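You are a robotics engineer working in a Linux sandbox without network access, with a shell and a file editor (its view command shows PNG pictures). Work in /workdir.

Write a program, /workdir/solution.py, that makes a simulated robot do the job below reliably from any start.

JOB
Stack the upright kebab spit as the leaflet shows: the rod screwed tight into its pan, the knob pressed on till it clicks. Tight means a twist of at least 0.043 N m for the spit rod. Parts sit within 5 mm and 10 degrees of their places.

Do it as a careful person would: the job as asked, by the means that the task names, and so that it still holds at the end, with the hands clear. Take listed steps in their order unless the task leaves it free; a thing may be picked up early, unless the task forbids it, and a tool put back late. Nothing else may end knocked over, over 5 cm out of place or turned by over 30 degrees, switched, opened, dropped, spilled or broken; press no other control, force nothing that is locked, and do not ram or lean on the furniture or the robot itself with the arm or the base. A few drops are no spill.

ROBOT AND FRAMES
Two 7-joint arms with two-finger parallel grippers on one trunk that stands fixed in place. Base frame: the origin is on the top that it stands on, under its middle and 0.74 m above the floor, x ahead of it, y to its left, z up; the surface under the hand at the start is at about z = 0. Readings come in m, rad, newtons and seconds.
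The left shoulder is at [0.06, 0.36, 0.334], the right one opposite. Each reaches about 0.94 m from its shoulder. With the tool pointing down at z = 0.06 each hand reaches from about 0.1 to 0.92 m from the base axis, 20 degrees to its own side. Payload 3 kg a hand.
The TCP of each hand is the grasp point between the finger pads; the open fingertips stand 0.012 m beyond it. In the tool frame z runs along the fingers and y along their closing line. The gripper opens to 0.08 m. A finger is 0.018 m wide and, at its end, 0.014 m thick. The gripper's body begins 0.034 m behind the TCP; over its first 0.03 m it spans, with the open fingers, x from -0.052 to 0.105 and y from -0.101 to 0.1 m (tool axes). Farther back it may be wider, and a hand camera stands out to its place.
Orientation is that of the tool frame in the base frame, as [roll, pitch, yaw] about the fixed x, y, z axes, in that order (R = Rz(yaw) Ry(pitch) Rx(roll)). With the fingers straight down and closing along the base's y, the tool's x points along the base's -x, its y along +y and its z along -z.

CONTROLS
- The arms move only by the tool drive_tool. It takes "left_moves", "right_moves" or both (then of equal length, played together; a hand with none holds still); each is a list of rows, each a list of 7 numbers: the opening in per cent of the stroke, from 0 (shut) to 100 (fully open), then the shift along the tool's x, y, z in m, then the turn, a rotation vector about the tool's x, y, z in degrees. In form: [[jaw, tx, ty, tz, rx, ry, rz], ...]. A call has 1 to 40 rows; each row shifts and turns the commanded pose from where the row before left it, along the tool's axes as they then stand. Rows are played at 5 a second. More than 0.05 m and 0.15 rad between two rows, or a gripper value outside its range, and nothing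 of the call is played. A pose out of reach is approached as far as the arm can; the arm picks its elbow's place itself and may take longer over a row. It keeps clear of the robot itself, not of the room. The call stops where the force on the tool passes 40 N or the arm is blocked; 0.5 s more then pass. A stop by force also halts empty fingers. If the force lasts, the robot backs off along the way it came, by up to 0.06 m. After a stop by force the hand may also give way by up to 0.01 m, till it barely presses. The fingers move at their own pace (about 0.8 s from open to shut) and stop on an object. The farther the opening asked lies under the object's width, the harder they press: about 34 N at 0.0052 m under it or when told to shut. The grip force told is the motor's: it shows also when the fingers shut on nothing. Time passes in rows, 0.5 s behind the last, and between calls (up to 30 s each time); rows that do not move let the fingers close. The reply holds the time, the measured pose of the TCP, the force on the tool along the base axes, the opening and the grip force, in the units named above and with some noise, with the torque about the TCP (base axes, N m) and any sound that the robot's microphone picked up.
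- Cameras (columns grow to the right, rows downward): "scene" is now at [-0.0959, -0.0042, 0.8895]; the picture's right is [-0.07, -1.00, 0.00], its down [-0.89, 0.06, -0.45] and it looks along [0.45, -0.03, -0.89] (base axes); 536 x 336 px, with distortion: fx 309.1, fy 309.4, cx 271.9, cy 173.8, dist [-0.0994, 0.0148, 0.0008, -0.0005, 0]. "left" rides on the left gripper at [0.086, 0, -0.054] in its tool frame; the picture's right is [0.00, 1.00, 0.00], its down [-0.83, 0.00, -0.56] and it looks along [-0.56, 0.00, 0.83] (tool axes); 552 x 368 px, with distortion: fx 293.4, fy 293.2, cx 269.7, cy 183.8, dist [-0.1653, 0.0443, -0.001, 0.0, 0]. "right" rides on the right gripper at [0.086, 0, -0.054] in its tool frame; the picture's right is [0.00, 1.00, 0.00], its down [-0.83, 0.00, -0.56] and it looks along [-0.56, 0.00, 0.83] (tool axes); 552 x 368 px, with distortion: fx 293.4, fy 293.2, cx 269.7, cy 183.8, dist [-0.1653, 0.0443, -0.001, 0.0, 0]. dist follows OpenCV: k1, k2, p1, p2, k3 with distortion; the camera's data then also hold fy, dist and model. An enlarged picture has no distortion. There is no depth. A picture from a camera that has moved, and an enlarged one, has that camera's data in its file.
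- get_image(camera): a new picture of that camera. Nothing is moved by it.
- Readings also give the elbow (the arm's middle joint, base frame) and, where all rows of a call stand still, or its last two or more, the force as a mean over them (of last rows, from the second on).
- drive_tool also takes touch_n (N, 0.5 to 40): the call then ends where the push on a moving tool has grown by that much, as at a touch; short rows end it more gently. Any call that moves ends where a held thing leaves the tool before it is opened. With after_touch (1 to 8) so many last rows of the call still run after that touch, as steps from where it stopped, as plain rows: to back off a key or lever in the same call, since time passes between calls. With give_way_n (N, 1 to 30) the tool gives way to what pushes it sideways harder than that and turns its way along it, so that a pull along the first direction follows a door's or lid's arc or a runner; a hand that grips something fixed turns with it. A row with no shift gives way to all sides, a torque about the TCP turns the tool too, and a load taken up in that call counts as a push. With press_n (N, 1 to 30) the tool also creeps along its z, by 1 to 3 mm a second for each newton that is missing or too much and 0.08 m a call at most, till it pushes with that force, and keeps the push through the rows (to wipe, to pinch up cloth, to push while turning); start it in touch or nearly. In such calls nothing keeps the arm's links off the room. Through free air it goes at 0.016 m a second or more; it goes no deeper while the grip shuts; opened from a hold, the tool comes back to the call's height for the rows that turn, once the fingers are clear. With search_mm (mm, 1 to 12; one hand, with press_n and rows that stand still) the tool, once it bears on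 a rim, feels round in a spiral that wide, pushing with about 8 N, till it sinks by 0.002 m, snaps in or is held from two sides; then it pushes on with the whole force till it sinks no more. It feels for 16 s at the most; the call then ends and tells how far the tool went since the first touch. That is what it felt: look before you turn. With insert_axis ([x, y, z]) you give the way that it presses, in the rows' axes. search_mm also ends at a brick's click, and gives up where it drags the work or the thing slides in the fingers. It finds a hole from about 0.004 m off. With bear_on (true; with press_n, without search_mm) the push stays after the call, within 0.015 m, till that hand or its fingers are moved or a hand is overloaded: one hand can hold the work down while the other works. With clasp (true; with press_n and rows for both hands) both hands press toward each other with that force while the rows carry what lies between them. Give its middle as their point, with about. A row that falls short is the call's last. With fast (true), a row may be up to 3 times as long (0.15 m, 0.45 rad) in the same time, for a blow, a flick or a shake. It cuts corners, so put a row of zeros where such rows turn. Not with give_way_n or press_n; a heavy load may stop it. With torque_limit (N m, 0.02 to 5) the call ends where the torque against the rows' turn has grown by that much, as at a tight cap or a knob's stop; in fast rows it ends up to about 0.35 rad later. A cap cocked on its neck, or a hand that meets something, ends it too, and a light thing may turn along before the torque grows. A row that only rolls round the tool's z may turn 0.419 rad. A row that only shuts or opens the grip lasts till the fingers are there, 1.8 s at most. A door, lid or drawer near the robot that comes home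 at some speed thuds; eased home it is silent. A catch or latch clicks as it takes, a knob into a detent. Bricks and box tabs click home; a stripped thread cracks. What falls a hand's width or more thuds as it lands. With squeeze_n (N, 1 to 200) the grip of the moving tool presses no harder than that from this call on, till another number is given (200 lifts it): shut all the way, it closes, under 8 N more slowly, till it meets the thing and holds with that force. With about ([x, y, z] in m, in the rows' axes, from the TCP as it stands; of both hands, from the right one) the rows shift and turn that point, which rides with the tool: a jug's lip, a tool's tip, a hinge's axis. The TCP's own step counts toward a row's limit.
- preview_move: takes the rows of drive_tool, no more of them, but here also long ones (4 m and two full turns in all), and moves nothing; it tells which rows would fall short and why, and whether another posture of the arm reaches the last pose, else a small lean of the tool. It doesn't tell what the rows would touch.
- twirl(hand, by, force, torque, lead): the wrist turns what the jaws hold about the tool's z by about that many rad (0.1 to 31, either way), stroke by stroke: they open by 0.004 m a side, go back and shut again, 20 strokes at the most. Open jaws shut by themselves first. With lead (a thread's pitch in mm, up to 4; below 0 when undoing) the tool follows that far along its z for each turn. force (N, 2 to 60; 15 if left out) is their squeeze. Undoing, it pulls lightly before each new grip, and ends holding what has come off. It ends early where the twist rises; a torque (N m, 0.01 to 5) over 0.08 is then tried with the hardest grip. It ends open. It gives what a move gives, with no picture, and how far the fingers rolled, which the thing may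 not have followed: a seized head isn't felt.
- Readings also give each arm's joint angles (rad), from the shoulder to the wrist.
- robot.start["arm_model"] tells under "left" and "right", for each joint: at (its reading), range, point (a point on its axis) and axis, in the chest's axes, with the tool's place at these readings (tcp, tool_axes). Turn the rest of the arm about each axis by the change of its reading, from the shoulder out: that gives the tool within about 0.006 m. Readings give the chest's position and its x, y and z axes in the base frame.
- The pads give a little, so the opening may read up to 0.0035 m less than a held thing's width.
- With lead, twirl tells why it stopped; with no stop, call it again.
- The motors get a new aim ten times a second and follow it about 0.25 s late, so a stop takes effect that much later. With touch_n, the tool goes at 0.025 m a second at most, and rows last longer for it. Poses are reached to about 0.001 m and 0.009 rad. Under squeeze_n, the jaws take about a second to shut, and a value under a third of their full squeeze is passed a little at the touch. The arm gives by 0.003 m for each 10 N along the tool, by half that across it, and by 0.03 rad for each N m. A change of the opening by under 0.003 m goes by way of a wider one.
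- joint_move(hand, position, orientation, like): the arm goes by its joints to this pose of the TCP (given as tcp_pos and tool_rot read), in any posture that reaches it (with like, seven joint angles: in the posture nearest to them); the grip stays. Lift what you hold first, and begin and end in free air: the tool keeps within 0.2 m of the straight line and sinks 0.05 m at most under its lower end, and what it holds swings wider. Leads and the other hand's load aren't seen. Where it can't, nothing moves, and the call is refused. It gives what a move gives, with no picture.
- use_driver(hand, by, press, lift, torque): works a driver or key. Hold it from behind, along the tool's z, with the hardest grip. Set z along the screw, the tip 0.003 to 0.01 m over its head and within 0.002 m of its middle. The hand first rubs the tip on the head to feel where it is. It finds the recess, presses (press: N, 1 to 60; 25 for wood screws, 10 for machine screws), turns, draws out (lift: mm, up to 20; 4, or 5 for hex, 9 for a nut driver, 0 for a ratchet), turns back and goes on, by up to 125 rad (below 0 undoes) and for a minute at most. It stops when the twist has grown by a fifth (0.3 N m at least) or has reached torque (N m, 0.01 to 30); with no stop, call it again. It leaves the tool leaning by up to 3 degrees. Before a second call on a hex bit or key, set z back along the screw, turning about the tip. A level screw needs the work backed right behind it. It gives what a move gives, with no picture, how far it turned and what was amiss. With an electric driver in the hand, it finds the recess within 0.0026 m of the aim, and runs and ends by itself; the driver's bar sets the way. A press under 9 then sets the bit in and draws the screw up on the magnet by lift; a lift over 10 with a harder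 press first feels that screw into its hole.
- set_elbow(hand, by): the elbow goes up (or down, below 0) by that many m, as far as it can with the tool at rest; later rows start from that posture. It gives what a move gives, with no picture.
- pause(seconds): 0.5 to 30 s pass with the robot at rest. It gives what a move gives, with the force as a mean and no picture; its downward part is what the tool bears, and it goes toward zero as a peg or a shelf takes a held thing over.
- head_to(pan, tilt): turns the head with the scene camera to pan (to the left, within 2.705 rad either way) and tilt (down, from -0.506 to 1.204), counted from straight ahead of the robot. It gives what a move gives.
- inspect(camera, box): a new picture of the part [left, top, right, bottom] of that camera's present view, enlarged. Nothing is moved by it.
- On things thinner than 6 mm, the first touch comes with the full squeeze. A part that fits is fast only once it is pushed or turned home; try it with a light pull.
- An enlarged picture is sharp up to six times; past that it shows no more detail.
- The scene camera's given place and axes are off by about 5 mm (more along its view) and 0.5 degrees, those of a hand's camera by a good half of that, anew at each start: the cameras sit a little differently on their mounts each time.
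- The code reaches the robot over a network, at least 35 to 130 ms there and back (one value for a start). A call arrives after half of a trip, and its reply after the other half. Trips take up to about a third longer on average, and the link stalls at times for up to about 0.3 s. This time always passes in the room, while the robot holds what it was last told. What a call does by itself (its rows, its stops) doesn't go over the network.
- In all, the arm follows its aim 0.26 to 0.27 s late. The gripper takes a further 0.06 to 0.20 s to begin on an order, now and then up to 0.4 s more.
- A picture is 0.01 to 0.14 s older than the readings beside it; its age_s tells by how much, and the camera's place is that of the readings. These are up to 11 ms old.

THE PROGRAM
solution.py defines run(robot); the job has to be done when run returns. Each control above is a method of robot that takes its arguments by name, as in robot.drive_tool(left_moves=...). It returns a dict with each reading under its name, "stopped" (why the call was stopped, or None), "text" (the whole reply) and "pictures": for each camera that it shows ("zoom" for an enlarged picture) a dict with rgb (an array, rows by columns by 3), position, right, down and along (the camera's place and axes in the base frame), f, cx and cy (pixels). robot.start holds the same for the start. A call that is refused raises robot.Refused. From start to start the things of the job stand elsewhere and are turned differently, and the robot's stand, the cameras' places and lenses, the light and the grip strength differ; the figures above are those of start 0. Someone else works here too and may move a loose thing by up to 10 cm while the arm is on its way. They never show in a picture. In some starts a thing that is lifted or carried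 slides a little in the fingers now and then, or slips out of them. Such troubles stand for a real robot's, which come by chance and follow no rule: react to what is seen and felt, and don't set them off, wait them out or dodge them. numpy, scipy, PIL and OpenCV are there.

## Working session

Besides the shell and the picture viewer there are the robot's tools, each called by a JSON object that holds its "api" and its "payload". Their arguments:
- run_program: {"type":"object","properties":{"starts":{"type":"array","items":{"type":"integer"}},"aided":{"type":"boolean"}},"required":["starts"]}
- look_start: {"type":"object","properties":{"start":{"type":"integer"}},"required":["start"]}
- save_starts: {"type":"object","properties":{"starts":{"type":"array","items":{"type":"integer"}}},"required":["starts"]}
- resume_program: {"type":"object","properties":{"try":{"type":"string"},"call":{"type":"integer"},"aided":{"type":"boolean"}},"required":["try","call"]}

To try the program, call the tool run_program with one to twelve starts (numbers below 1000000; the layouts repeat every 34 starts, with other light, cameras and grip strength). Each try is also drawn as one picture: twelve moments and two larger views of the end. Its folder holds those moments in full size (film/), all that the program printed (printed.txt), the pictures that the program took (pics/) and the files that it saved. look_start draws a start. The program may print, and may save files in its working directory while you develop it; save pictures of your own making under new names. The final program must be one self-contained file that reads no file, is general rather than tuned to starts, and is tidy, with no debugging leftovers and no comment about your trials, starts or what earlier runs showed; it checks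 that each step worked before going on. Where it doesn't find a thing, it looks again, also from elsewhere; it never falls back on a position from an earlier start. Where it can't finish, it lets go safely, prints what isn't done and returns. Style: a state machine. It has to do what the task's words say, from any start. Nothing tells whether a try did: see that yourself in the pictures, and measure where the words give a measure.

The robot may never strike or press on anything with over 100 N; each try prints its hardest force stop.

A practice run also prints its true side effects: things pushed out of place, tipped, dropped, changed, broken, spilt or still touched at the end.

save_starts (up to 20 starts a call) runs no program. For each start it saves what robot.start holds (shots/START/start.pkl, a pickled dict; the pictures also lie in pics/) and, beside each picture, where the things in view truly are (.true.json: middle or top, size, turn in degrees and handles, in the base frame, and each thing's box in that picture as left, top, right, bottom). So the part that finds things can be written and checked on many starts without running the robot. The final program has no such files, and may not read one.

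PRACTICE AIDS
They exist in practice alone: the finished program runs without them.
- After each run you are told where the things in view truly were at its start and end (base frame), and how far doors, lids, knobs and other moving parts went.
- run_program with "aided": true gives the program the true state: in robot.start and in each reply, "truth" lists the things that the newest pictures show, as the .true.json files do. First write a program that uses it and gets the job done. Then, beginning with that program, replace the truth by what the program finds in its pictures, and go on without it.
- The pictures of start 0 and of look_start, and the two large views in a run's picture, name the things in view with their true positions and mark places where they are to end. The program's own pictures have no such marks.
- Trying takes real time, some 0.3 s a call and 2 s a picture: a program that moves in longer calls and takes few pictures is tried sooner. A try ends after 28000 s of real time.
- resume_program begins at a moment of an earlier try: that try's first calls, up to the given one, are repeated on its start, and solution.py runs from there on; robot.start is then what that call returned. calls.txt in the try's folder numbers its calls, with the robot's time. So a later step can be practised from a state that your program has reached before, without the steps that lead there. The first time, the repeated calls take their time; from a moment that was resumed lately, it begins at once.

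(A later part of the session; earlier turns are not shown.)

View /workdir/tmp/a.png

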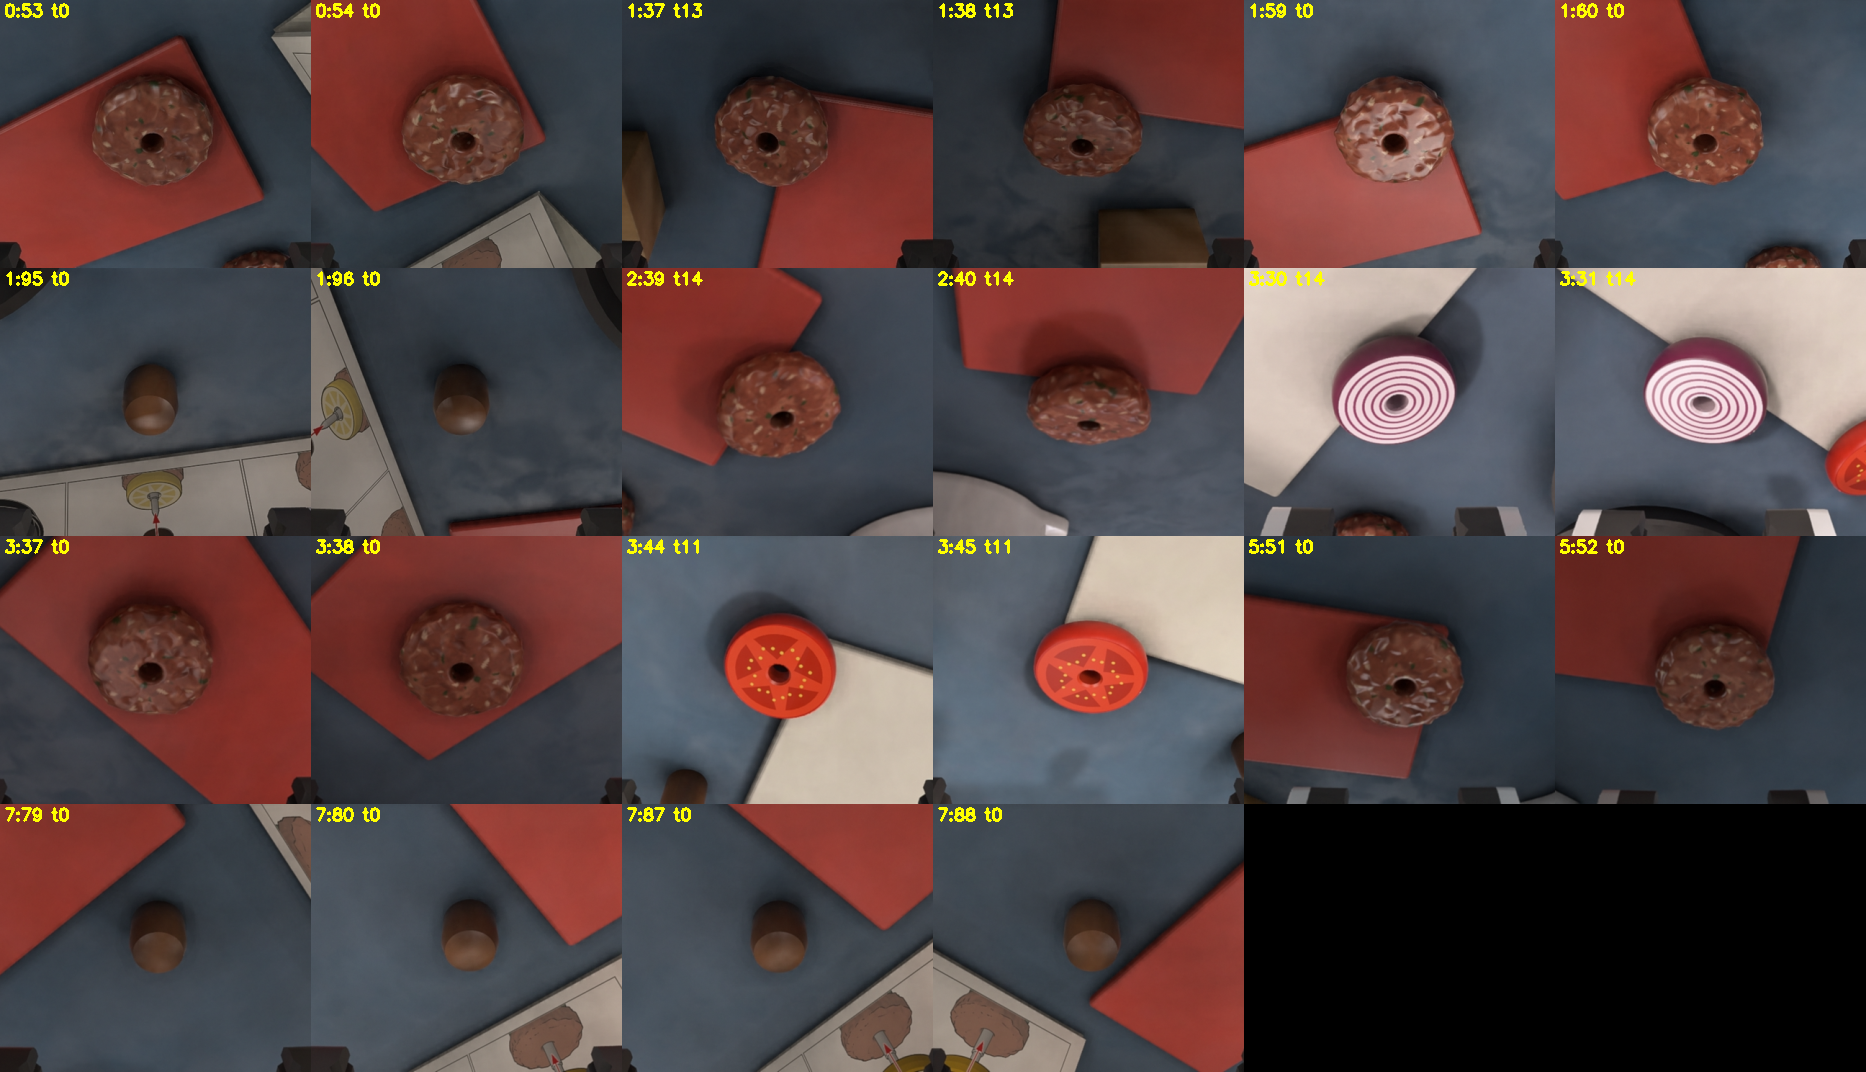

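View /workdir/tmp/b.png

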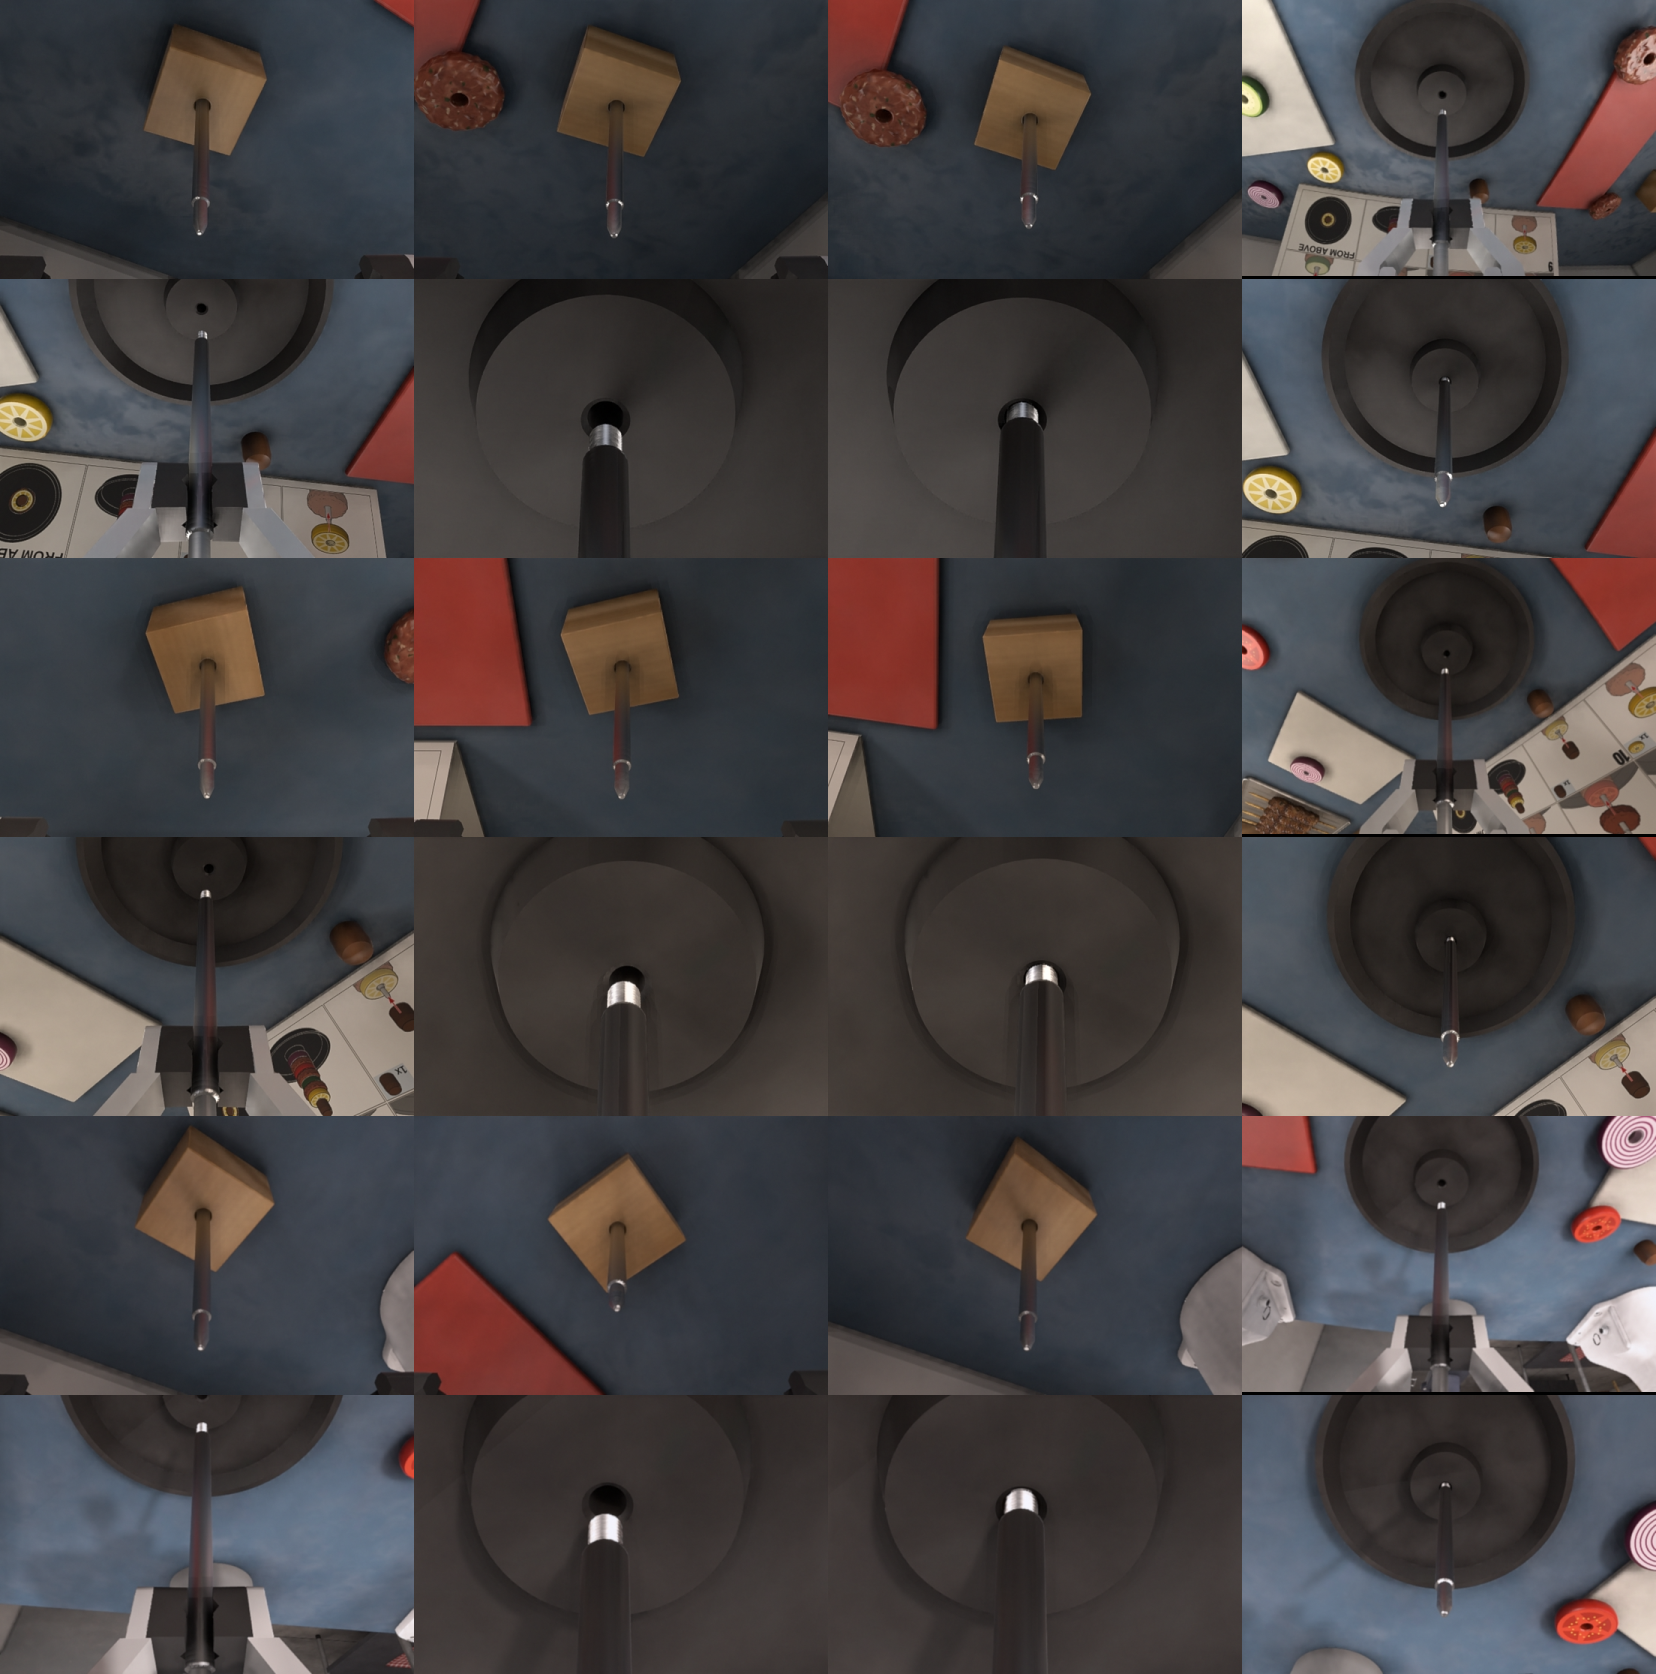

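```bash
cd /workdir && cat build.sh && wc -l src/*.py && cat src/a_head.py src/b_view.py src/d_see.py
```

```text
#!/bin/bash
# usage: build.sh [extra files...]
cd /workdir && cat src/[a-f]_*.py "$@" > solution.py && python3 -m py_compile solution.py && wc -l solution.py
  110 src/a_head.py
   44 src/b_view.py
  245 src/c_plan.py
    9 src/d_see.py
   99 src/e_arm.py
  310 src/f_job.py
  817 total
"""Stack the kebab spit: screw the rod into its pan, thread the slices on it, click the knob on."""
import itertools
import math
from dataclasses import dataclass

import cv2
import numpy as np
from scipy.optimize import least_squares
from scipy.spatial.transform import Rotation

UP = np.array([0.0, 0.0, 1.0])

# The leaflet's steps after the pan, and each thing's radius and height.
STEPS = ("rod", "onion", "patty", "tomato", "patty", "zucchini", "patty", "lemon", "knob")
SHAPES = {"onion": (0.028, 0.014), "patty": (0.028, 0.018), "tomato": (0.027, 0.012), "zucchini": (0.024, 0.013),
          "lemon": (0.025, 0.012), "knob": (0.013, 0.03), "rod": (0.004, 0.138), "pan": (0.0875, 0.02),
          "holder": (0.043, 0.04)}
SLICES = ("onion", "patty", "tomato", "zucchini", "lemon")
BOARD_TOP = 0.008
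HUB_TOP = 0.02
ROD_FOOT_IN_HOLDER, ROD_FOOT_LOOSE, ROD_FOOT_TIGHT = 0.006, 0.015, 0.009
SPIT_TOP = ROD_FOOT_TIGHT + SHAPES["rod"][1]
KNOB_FOOT_HOME = 0.13


class Retry(Exception):
    """A step did not work; the state machine decides how to go on."""


# ---------------------------------------------------------------- geometry

def turn(axis, angle):
    """Rotation matrices about x, y or z for an array of angles."""
    angle = np.asarray(angle, float)
    i = "xyz".index(axis)
    j, k = (i + 1) % 3, (i + 2) % 3
    m = np.zeros(angle.shape + (3, 3))
    m[..., i, i] = 1
    m[..., j, j] = m[..., k, k] = np.cos(angle)
    m[..., k, j] = np.sin(angle)
    m[..., j, k] = -np.sin(angle)
    return m


def apply(m, v):
    return np.einsum("...ij,...j->...i", m, v)


def transposed(m):
    return np.swapaxes(m, -1, -2)


def unit(v):
    return v / (np.linalg.norm(v, axis=-1, keepdims=True) + 1e-12)


def angle_between(a, b):
    return math.acos(float(np.clip(unit(a) @ unit(b), -1, 1)))


def swing(a, b):
    """The smallest rotation that takes direction a to direction b."""
    return Rotation.from_rotvec(unit(np.cross(a, b)) * angle_between(a, b)).as_matrix()


def pointing_down(yaw, lean=0.0):
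    """Tool rotation with the hand camera looking towards yaw and the fingers leaning that way too."""
    return turn("z", yaw) @ np.diag([-1.0, 1.0, -1.0]) @ turn("y", -np.asarray(lean))




@dataclass
class Part:
    """A round thing: its middle and the direction from its foot to its top."""
    kind: str
    centre: np.ndarray
    axis: np.ndarray

    @classmethod
    def standing(cls, kind, place, foot=0.0):
        return cls(kind, np.array([place[0], place[1], foot + SHAPES[kind][1] / 2]), UP)

    @property
    def radius(self):
        return SHAPES[self.kind][0]

    @property
    def height(self):
        return SHAPES[self.kind][1]

    def at(self, height):
        """The point on the axis that far above the foot."""
        return self.centre + self.axis * (height - self.height / 2)

    def into(self, position, rotation):
        return Part(self.kind, rotation.T @ (self.centre - position), rotation.T @ self.axis)

    def out_of(self, position, rotation):
        return Part(self.kind, position + rotation @ self.centre, rotation @ self.axis)

    def post(self):
        """An upright cylinder (x, y, radius, top) round the thing."""
        level = math.hypot(*self.axis[:2])
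        return (*self.centre[:2], self.radius + level * self.height / 2,
                self.centre[2] + abs(self.axis[2]) * self.height / 2 + level * self.radius)

    def balls(self):
        count = math.ceil(self.height / max(self.radius, 0.012))
        return [(*self.at(self.height * (i + 0.5) / count), self.radius + 0.003) for i in range(count)]


# ---------------------------------------------------------------- pictures

class View:
    """A picture and the camera that took it; for a hand camera also the tool's pose and the mount's error."""

    def __init__(self, picture, tool=None, mount_error=np.zeros(6)):
        self.picture, self.tool = picture, tool
        self.image = picture["rgb"].astype(np.float32)
        self.size = np.array(self.image.shape[1::-1])
        self.focus = np.array([picture["f"], picture.get("fy", picture["f"])])
        self.centre = np.array([picture["cx"], picture["cy"]])
        self.dist = picture.get("dist")
        self.mount(mount_error)

    def mount(self, error):
        """Places the camera, with its mount shifted and turned by the error in the tool's axes."""
        frame = np.eye(3) if self.tool is None else self.tool[1]
        self.position = self.picture["position"] + frame @ error[:3]
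        self.axes = Rotation.from_rotvec(frame @ error[3:]).apply([self.picture[k] for k in ("right", "down", "along")])

    def project(self, points):
        local = (points - self.position) @ self.axes.T
        flat = local[..., :2] / np.maximum(local[..., 2:], 1e-3)
        if self.dist is not None:
            k1, k2, p1, p2, k3 = self.dist
            x, y = np.moveaxis(flat, -1, 0)
            r = np.minimum(x * x + y * y, 2.0)
            gain = 1 + r * (k1 + r * (k2 + r * k3))
            flat = np.stack([x * gain + 2 * p1 * x * y + p2 * (r + 2 * x * x),
                             y * gain + 2 * p2 * x * y + p1 * (r + 2 * y * y)], -1)
        return flat * self.focus + self.centre

    def inside(self, pixels):
        return ((pixels >= 0) & (pixels <= self.size - 1)).all(-1)

    def metres_per_pixel(self, point):
        return float((point - self.position) @ self.axes[2]) / self.focus[0]

    def sample(self, pixels, image=None):
        """The colours at a two-dimensional array of pixels."""
        image = self.image if image is None else image
        return cv2.remap(image, pixels.astype(np.float32), None, cv2.INTER_LINEAR, borderMode=cv2.BORDER_REPLICATE)


def tile_boxes(view):
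    """Boxes of a third of the picture's width that together cover the working area."""
    corners = view.project(np.array([[x, y, 0.0] for x in (0.0, 0.3, 0.68) for y in (-0.5, 0.0, 0.58)]))
    low, high = np.maximum(corners.min(0), 0), np.minimum(corners.max(0), view.size)
    size = view.size // 3
    starts = [np.linspace(a, b - s, math.ceil((b - a - 6) / (s - 6))).astype(int) for a, b, s in zip(low, high, size)]
    return [[int(u), int(v), int(u + size[0]), int(v + size[1])] for u in starts[0] for v in starts[1]]
```

```bash
cd /workdir && cat src/c_plan.py src/e_arm.py
```

```text
# ---------------------------------------------------------------- arms and room

UPPER_ARM = np.array([0.0825, 0.0, 0.316])
FOREARM = np.array([-0.0825, 0.0, 0.384])
WRIST_TO_TCP = np.array([-0.088, 0.0, 0.207])
REST = np.array([0.0, -0.55, 0.0, 1.5, 0.0, 1.3, 0.0])
STROKE = 0.08
FINGERTIP = 0.012
PALM = 0.034
COLUMN = 0.103

# Balls (x, y, z, radius) that cover each link, from the foot to the hand, in the link's own frame.
LINK_BALLS = [
    [(-0.09, 0, -0.28, 0.085), (-0.01, 0, -0.27, 0.08)],
    [(0, -0.074, 0, 0.056), (0, -0.03, 0, 0.058), (0, -0.03, -0.065, 0.058), (0, 0, -0.12, 0.058),
     (0, 0, -0.18, 0.058)],
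    [(0, 0.03, 0, 0.058), (0, 0.074, 0, 0.056), (0, 0.03, 0.065, 0.058), (0, 0, 0.12, 0.058), (0, 0, 0.17, 0.058)],
    [(0, 0, 0.215, 0.058), (0.02, 0.015, 0.26, 0.058), (0.0825, 0.06, 0.316, 0.054), (0.0825, 0.02, 0.316, 0.056)],
    [(0, -0.02, 0, 0.056), (0, -0.06, 0, 0.054), (-0.06, -0.015, 0.055, 0.058), (-0.0825, 0, 0.1, 0.058),
     (-0.0825, 0, 0.159, 0.056)],
    [(0, 0.04, -0.18, 0.048), (0, 0.075, -0.125, 0.04), (0, 0.088, -0.065, 0.04), (0, 0.035, 0, 0.054),
     (0, 0.08, 0, 0.052)],
    [(0, -0.01, 0, 0.05), (-0.088, 0, -0.035, 0.048), (-0.088, 0, 0.015, 0.048), (-0.04, 0, -0.02, 0.05)],
    [(0, 0, -0.135, 0.047), (0.088, 0, -0.064, 0.025), (0.055, 0, -0.09, 0.022), (-0.032, 0, -0.064, 0.022)]
    + [(0, y, z, r) for y in (-0.078, -0.04, 0, 0.04, 0.078) for z, r in ((-0.058, 0.025), (-0.088, 0.031))],
]
FLANGE_BALLS = [(0, -0.06, -0.125, 0.03), (-0.06, 0, -0.125, 0.03)]
FINGER_BALLS = [(0, y, z, 0.014) for y in (-0.047, 0, 0.047) for z in (0, -0.022)]
MAST_BALLS = np.array([(0, 0, 0.02, 0.06), (0.05, 0, 0.11, 0.035), (-0.05, 0, 0.11, 0.04), (-0.12, 0, 0.9, 0.11)]
                      + [(-0.13 * s, 0, 0.09 + 0.72 * s, 0.04) for s in np.linspace(0, 1, 15)])


class Chain:
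    """Kinematics of one arm. Every method takes arrays of postures."""

    def __init__(self, model, chest):
        self.signs = np.where(np.arange(7) % 2, 1.0, np.sign(model["axis"][0][2]))
        self.shoulder = np.add(chest, model["point"][0])
        self.low, self.high = np.array(model["range"]).T

    def frames(self, q):
        q = np.asarray(q, float) * self.signs
        rots = [np.broadcast_to(np.eye(3), q.shape[:-1] + (3, 3))]
        for i, axis in enumerate("zyzyzyz"):
            rots.append(rots[-1] @ turn(axis, q[..., i]))
        elbow = self.shoulder + rots[3] @ UPPER_ARM
        wrist = elbow + rots[4] @ FOREARM
        shoulder = np.broadcast_to(self.shoulder, elbow.shape)
        return [shoulder] * 4 + [elbow, wrist, wrist, wrist + rots[6] @ WRIST_TO_TCP], rots

    def pose(self, q):
        origins, rots = self.frames(q)
        return origins[7], rots[7]

    def balls(self, q, extra=()):
        """Centres, radii and link numbers of the arm's balls; the extra ones ride on the tool as link 8."""
        origins, rots = self.frames(q)
        groups = [np.reshape(g, (-1, 4)) for g in LINK_BALLS + [FLANGE_BALLS + list(extra)]]
        centres = [o[..., None, :] + g[:, :3] @ transposed(r)
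                   for o, r, g in zip(origins + origins[7:], rots + rots[7:], groups)]
        links = np.repeat(np.arange(9), [len(g) for g in groups])
        return np.concatenate(centres, -2), np.concatenate(groups)[:, 3], links

    def solve(self, position, rotation, q7, branch):
        """Postures for tool poses, given the last joint and one of four branches; NaN where there is none."""
        q7 = q7 * self.signs[6]
        r6 = rotation @ turn("z", -q7)
        wrist = position - self.shoulder - r6 @ WRIST_TO_TCP
        a, b = np.linalg.norm(UPPER_ARM), np.linalg.norm(FOREARM)
        straight = math.atan2(UPPER_ARM[0], UPPER_ARM[2]) - math.atan2(FOREARM[0], FOREARM[2])
        with np.errstate(invalid="ignore"):
            q4 = straight + np.arccos(((wrist ** 2).sum(-1) - a * a - b * b) / (2 * a * b))
            v4 = -(turn("y", -q4) @ UPPER_ARM + FOREARM)
            v6 = -apply(transposed(r6), wrist)
            q5 = np.arcsin(-v6[..., 1] / v4[..., 0])
        q5 = np.where(branch % 2, np.sign(q5) * np.pi - q5, q5)
        q6 = np.arctan2(v4[..., 0] * np.cos(q5), v4[..., 2]) - np.arctan2(v6[..., 0], v6[..., 2])
        q6 = (q6 + 1.5) % (2 * np.pi) - 1.5
        r3 = r6 @ turn("y", -q6) @ turn("z", -q5) @ turn("y", -q4)
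        sign = np.where(branch // 2, -1.0, 1.0)
        q1 = np.arctan2(sign * r3[..., 1, 2], sign * r3[..., 0, 2])
        q2 = sign * np.arccos(np.clip(r3[..., 2, 2], -1, 1))
        q3 = np.arctan2(sign * r3[..., 2, 1], -sign * r3[..., 2, 0])
        return np.stack(np.broadcast_arrays(q1, q2, q3, q4, q5, q6, q7), -1) * self.signs

    def slack(self, q):
        """How far the joints are from their ends and the elbow from being stretched."""
        return np.nan_to_num(np.minimum(np.minimum(q - self.low, self.high - q).min(-1), (q[..., 3] - 0.6) / 2), nan=-1)

    def nearest(self, position, rotation, q):
        """The posture for a tool pose that lies nearest to q, or None."""
        options = self.solve(position, rotation, q[6] + np.linspace(-0.6, 0.6, 81)[:, None], np.arange(4)).reshape(-1, 7)
        options = options[self.slack(options) > 0.04]
        if not len(options):
            return None
        return options[np.argmin(np.linalg.norm(options - q, axis=1) + 0.02 / self.slack(options))]


def ball_gap(centres, radii, other_centres, other_radii):
    """The least distance between two sets of balls."""
    squares = ((centres ** 2).sum(-1)[..., None] + (other_centres ** 2).sum(-1)[..., None, :]
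               - 2 * centres @ transposed(other_centres))
    return (np.sqrt(np.maximum(squares, 0)) - radii[:, None] - other_radii).min((-1, -2))


class Room:
    """What the arms have to keep clear of. The defaults are the narrowest room, for use before the survey."""
    SILL = 0.03
    LEAFLET_DEPTH, LEAFLET_HEIGHT = 0.2, 0.27
    LEAFLET_FACE = unit(np.array([-0.265, 0.0, 0.14]))

    def __init__(self, side_wall=0.52, back_wall=0.7, leaflet_front=0.47, leaflet_sides=(-0.3, 0.4)):
        self.side_wall, self.back_wall = side_wall, back_wall
        self.leaflet_front, self.leaflet_sides = leaflet_front, leaflet_sides

    def to_leaflet(self, x, y, z):
        ahead = x - self.leaflet_front
        return np.max([ahead * self.LEAFLET_FACE[0] + z * self.LEAFLET_FACE[2], z - self.LEAFLET_HEIGHT,
                       self.leaflet_sides[0] - y, y - self.leaflet_sides[1], ahead - self.LEAFLET_DEPTH], 0)

    def gap(self, centres, radii, links, posts):
        """The least distance from the arm's balls to the walls, the leaflet, the table and the posts on it."""
        x, y, z = np.moveaxis(centres, -1, 0)
        sill = self.SILL * np.clip((z + radii - 0.1) / 0.05, 0, 1) * np.clip((0.32 - z + radii) / 0.05, 0, 1)
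        gaps = [self.side_wall - sill - y, self.back_wall - sill - x, self.to_leaflet(x, y, z),
                z - np.where(links >= 7, 0.014, 0.06)]
        for px, py, radius, top in posts:
            gaps.append(np.hypot(np.maximum(np.hypot(x - px, y - py) - radius, 0), np.maximum(z - top, 0)))
        return np.where(links >= 3, np.min(gaps, 0) - radii, np.inf).min(-1)


class Planner:
    """Chooses postures and paths for one arm among upright posts (x, y, radius, top) and the other arm's balls."""
    TIGHT, ROOMY = 0.006, 0.03

    def __init__(self, chain, room, posts, other_balls):
        self.chain, self.room, self.posts = chain, room, posts
        self.fixed = (np.concatenate([other_balls[0], MAST_BALLS[:, :3]]),
                      np.concatenate([other_balls[1], MAST_BALLS[:, 3]]))
        self.random = np.random.default_rng(0)

    def gap(self, centres, radii, links):
        """The least distance from balls of this arm to the room, the mast, the other arm and both arms' columns."""
        moving = links >= 2
        gaps = [self.room.gap(centres, radii, links, self.posts),
                ball_gap(centres[..., moving, :], radii[moving], *self.fixed) - 0.012]
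        for side, first_link in ((1, 5), (-1, 3)):
            offset = centres - self.chain.shoulder * [1, side, 1]
            to_column = np.hypot(np.hypot(offset[..., 0], offset[..., 1]), np.maximum(offset[..., 2] + 0.03, 0))
            gaps.append((to_column - radii - COLUMN)[..., (links >= first_link) & (links < 8)].min(-1))
        return np.min(gaps, 0)

    def clearance(self, q, extra=()):
        centres, radii, links = self.chain.balls(q, extra)
        gap = self.gap(centres, radii, links)
        for outer, inner in ((links >= 6, links <= 2), (links == 5, links <= 1), (links >= 7, np.isin(links, (3, 4)))):
            own = ball_gap(centres[..., outer, :], radii[outer], centres[..., inner, :], radii[inner])
            gap = np.minimum(gap, 2 * (own - 0.012))
        return gap

    def postures(self, positions, rotations, costs, near, extra=(), pull=0.25):
        """Yields (cost, pose number, posture) for the tool poses given, the best first, one posture for each pose."""
        hand = np.array(LINK_BALLS[7] + FLANGE_BALLS + list(extra))
        links = np.where(np.arange(len(hand)) < len(LINK_BALLS[7]), 7, 8)
        room = self.gap(positions[:, None] + hand[:, :3] @ transposed(rotations), hand[:, 3], links)
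        number = np.flatnonzero((room > self.TIGHT) & np.isfinite(costs))
        q7 = np.arange(self.chain.low[6] + 0.1, self.chain.high[6] - 0.1, 0.1)
        q = self.chain.solve(positions[number, None, None], rotations[number, None, None], q7[:, None], np.arange(4))
        number, q = np.repeat(number, 4 * len(q7)), q.reshape(-1, 7)
        usable = self.chain.slack(q) > 0.06
        q, number = q[usable], number[usable]
        cost = (costs[number] + 0.1 / self.chain.slack(q) + 0.35 * q[:, 4] ** 2 + 0.2 * q[:, 2] ** 2
                + pull * np.linalg.norm(q - near, axis=1))
        order = np.argsort(cost + 0.02 / np.minimum(room[number], 0.06))
        seen = set()
        for first in range(0, len(order), 1000):
            batch = order[first:first + 1000]
            gap = self.clearance(q[batch], extra)
            batch, gap = batch[gap > self.TIGHT], gap[gap > self.TIGHT]
            total = cost[batch] + 0.02 / np.minimum(gap, 0.06)
            for i in np.argsort(total):
                if number[batch[i]] not in seen:
                    seen.add(number[batch[i]])
                    yield total[i], number[batch[i]], q[batch[i]]

    def follow(self, q, shift, extra=()):
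        """The posture that a straight shift of the tool leads to from q, or None if the way is not clear."""
        position, rotation = self.chain.pose(q)
        steps = math.ceil(np.linalg.norm(shift) / 0.015)
        for i in range(1, steps + 1):
            after = self.chain.nearest(position + shift * i / steps, rotation, q)
            if after is None or np.abs(after - q).max() > 0.3 or self.clearance(after, extra) < self.TIGHT:
                return None
            q = after
        return q

    def path(self, start, goal, extra=()):
        """Postures that lead from start to goal in straight joint moves, or None. Grows a tree from either end."""
        ends = np.array([start, goal])
        end_gaps = self.clearance(ends, extra) - 0.004

        def advance(a, b):
            q = np.linspace(a, b, 2 + int(np.abs(b - a).max() / 0.04))
            needed = (end_gaps + 0.03 * np.linalg.norm(q[:, None] - ends, axis=-1)).min(-1)
            blocked = np.flatnonzero(self.clearance(q, extra) < np.minimum(needed, self.ROOMY))
            return q[blocked[0] * 2 // 3] if len(blocked) else b

        def grow(tree, aim):
            route = min(tree, key=lambda r: np.abs(r[-1] - aim).sum())
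            tree.append(route + [advance(route[-1], aim)])
            return tree[-1]

        if advance(start, goal) is goal:
            return self.in_legs([start, goal])
        trees, routes = ([[start]], [[goal]]), []
        for i in range(900):
            aim = self.random.dirichlet([1, 1, 0.5]) @ [start, goal, REST]
            aim = np.clip(aim + self.random.normal(0, 0.2 + i / 900, 7), self.chain.low + 0.1, self.chain.high - 0.1)
            aim[3] = max(aim[3], 0.8)
            one = grow(trees[i % 2], aim)
            other = grow(trees[1 - i % 2], one[-1])
            if other[-1] is one[-1]:
                route = (one + other[-2::-1])[::-1 if i % 2 else 1]
                short = [route.pop(0)]
                while route:
                    far = next(k for k in reversed(range(len(route))) if not k or advance(short[-1], route[k]) is route[k])
                    short.append(route[far])
                    route = route[far + 1:]
                routes.append(short)
                if len(routes) >= 6:
                    break
        if not routes:
            return None
        return self.in_legs(min(routes, key=lambda r: (np.linalg.norm(np.diff(r, axis=0), axis=1) + 0.3).sum()))

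    def in_legs(self, route):
        """Cuts a route into legs along which the tool stays near a straight line."""
        legs = []
        for a, b in zip(route, route[1:]):
            places = self.chain.pose(np.linspace(a, b, 9))[0]
            bow = np.linalg.norm(places - np.linspace(places[0], places[-1], 9), axis=1).max()
            sink = min(places[0, 2], places[-1, 2]) - places[:, 2].min()
            split = bow > 0.08 or sink > 0.02 or np.abs(b - a).max() > 2.0
            legs += self.in_legs([a, (a + b) / 2, b]) if split else [b]
        return legs


# ---------------------------------------------------------------- the robot

class Link:
    """Calls the robot and keeps its latest readings."""

    def __init__(self, robot):
        self.robot, self.readings = robot, dict(robot.start)

    def call(self, control, **arguments):
        try:
            reply = getattr(self.robot, control)(**arguments)
        except self.robot.Refused as refusal:
            raise Retry(f"{control} was refused: {refusal}") from None
        self.readings.update(reply)
        return reply


class Arm:
    """One arm with its gripper and its camera."""

    def __init__(self, link, name):
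        self.link, self.name = link, name
        self.chain = Chain(link.readings["arm_model"][name], link.readings["chest position"])
        self.lens = View(link.readings["pictures"][name], self.pose)
        self.mount_error = np.zeros(6)
        self.jaw = 100.0

    def read(self, what):
        return np.array(self.link.readings[f"{self.name}_{what}"], float)

    @property
    def pose(self):
        return self.read("tcp_pos"), Rotation.from_euler("xyz", self.read("tool_rot")).as_matrix()

    @property
    def posture(self):
        return self.read("joint angles")

    def camera(self):
        """The camera's place and line of sight in the tool's axes."""
        position, rotation = self.lens.tool
        return rotation.T @ (self.lens.position - position), rotation.T @ self.lens.axes[2]

    def drive(self, steps, **options):
        rows = [[self.jaw, *map(float, step)] for step in steps]
        return self.link.call("drive_tool", **{f"{self.name}_moves": rows}, **options)

    def move(self, position, rotation=None, step=0.015, **options):
        """Moves the tool along a straight line. Tells whether something stopped it."""
        start, frame = self.pose
        spin = Rotation.from_matrix(frame.T @ (frame if rotation is None else rotation)).as_rotvec()
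        count = min(38, 1 + int(max(np.linalg.norm(position - start) / step, np.linalg.norm(spin) / 0.08)))
        frames = frame @ Rotation.from_rotvec(np.outer(np.arange(count) / count, spin)).as_matrix()
        steps = [[*(f.T @ (position - start) / count), *np.degrees(spin / count)] for f in frames]
        return self.drive(steps + [np.zeros(6)] * 2, **options)["stopped"]

    def shift(self, offset, **options):
        return self.move(self.pose[0] + offset, **options)

    def go(self, q, splits=3):
        """Moves by the joints. Where the robot refuses, goes by halves, and drives the last short stretch."""
        position, rotation = self.chain.pose(q)
        try:
            return self.link.call("joint_move", hand=self.name, position=position.tolist(), like=q.tolist(),
                                  orientation=Rotation.from_matrix(rotation).as_euler("xyz").tolist())["stopped"]
        except Retry:
            if np.abs(q - self.posture).max() < 0.4:
                return self.move(position, rotation)
            if not splits:
                raise
        return self.go((q + self.posture) / 2, splits - 1) or self.go(q, splits - 1)

    def open(self, width=STROKE):
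        self.jaw = 100 * min(width / STROKE, 1.0)
        self.drive([np.zeros(6)])

    def shut(self, force):
        self.jaw = 0.0
        self.drive([np.zeros(6)], squeeze_n=force)
        return float(self.read("width"))

    def force(self):
        self.link.call("pause", seconds=0.8)
        return self.read("force")

    def look(self, point=None, radius=None):
        """A picture from the hand camera: enlarged round a point, or else the whole view."""
        if point is None:
            picture = self.link.call("get_image", camera=self.name)["pictures"][self.name]
            return View(picture, self.pose, self.mount_error)
        (position, rotation), (first_position, first_rotation) = self.pose, self.lens.tool
        point = first_position + first_rotation @ rotation.T @ (point - position)
        half = self.lens.size * min(radius / abs(self.lens.metres_per_pixel(point)) / self.lens.size[1], 0.5)
        middle = np.clip(self.lens.project(point), half, self.lens.size - half)
        box = [int(v) for v in (*(middle - half), *(middle + half))]
        picture = self.link.call("inspect", camera=self.name, box=box)["pictures"]["zoom"]
        return View(picture, self.pose, self.mount_error)
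```

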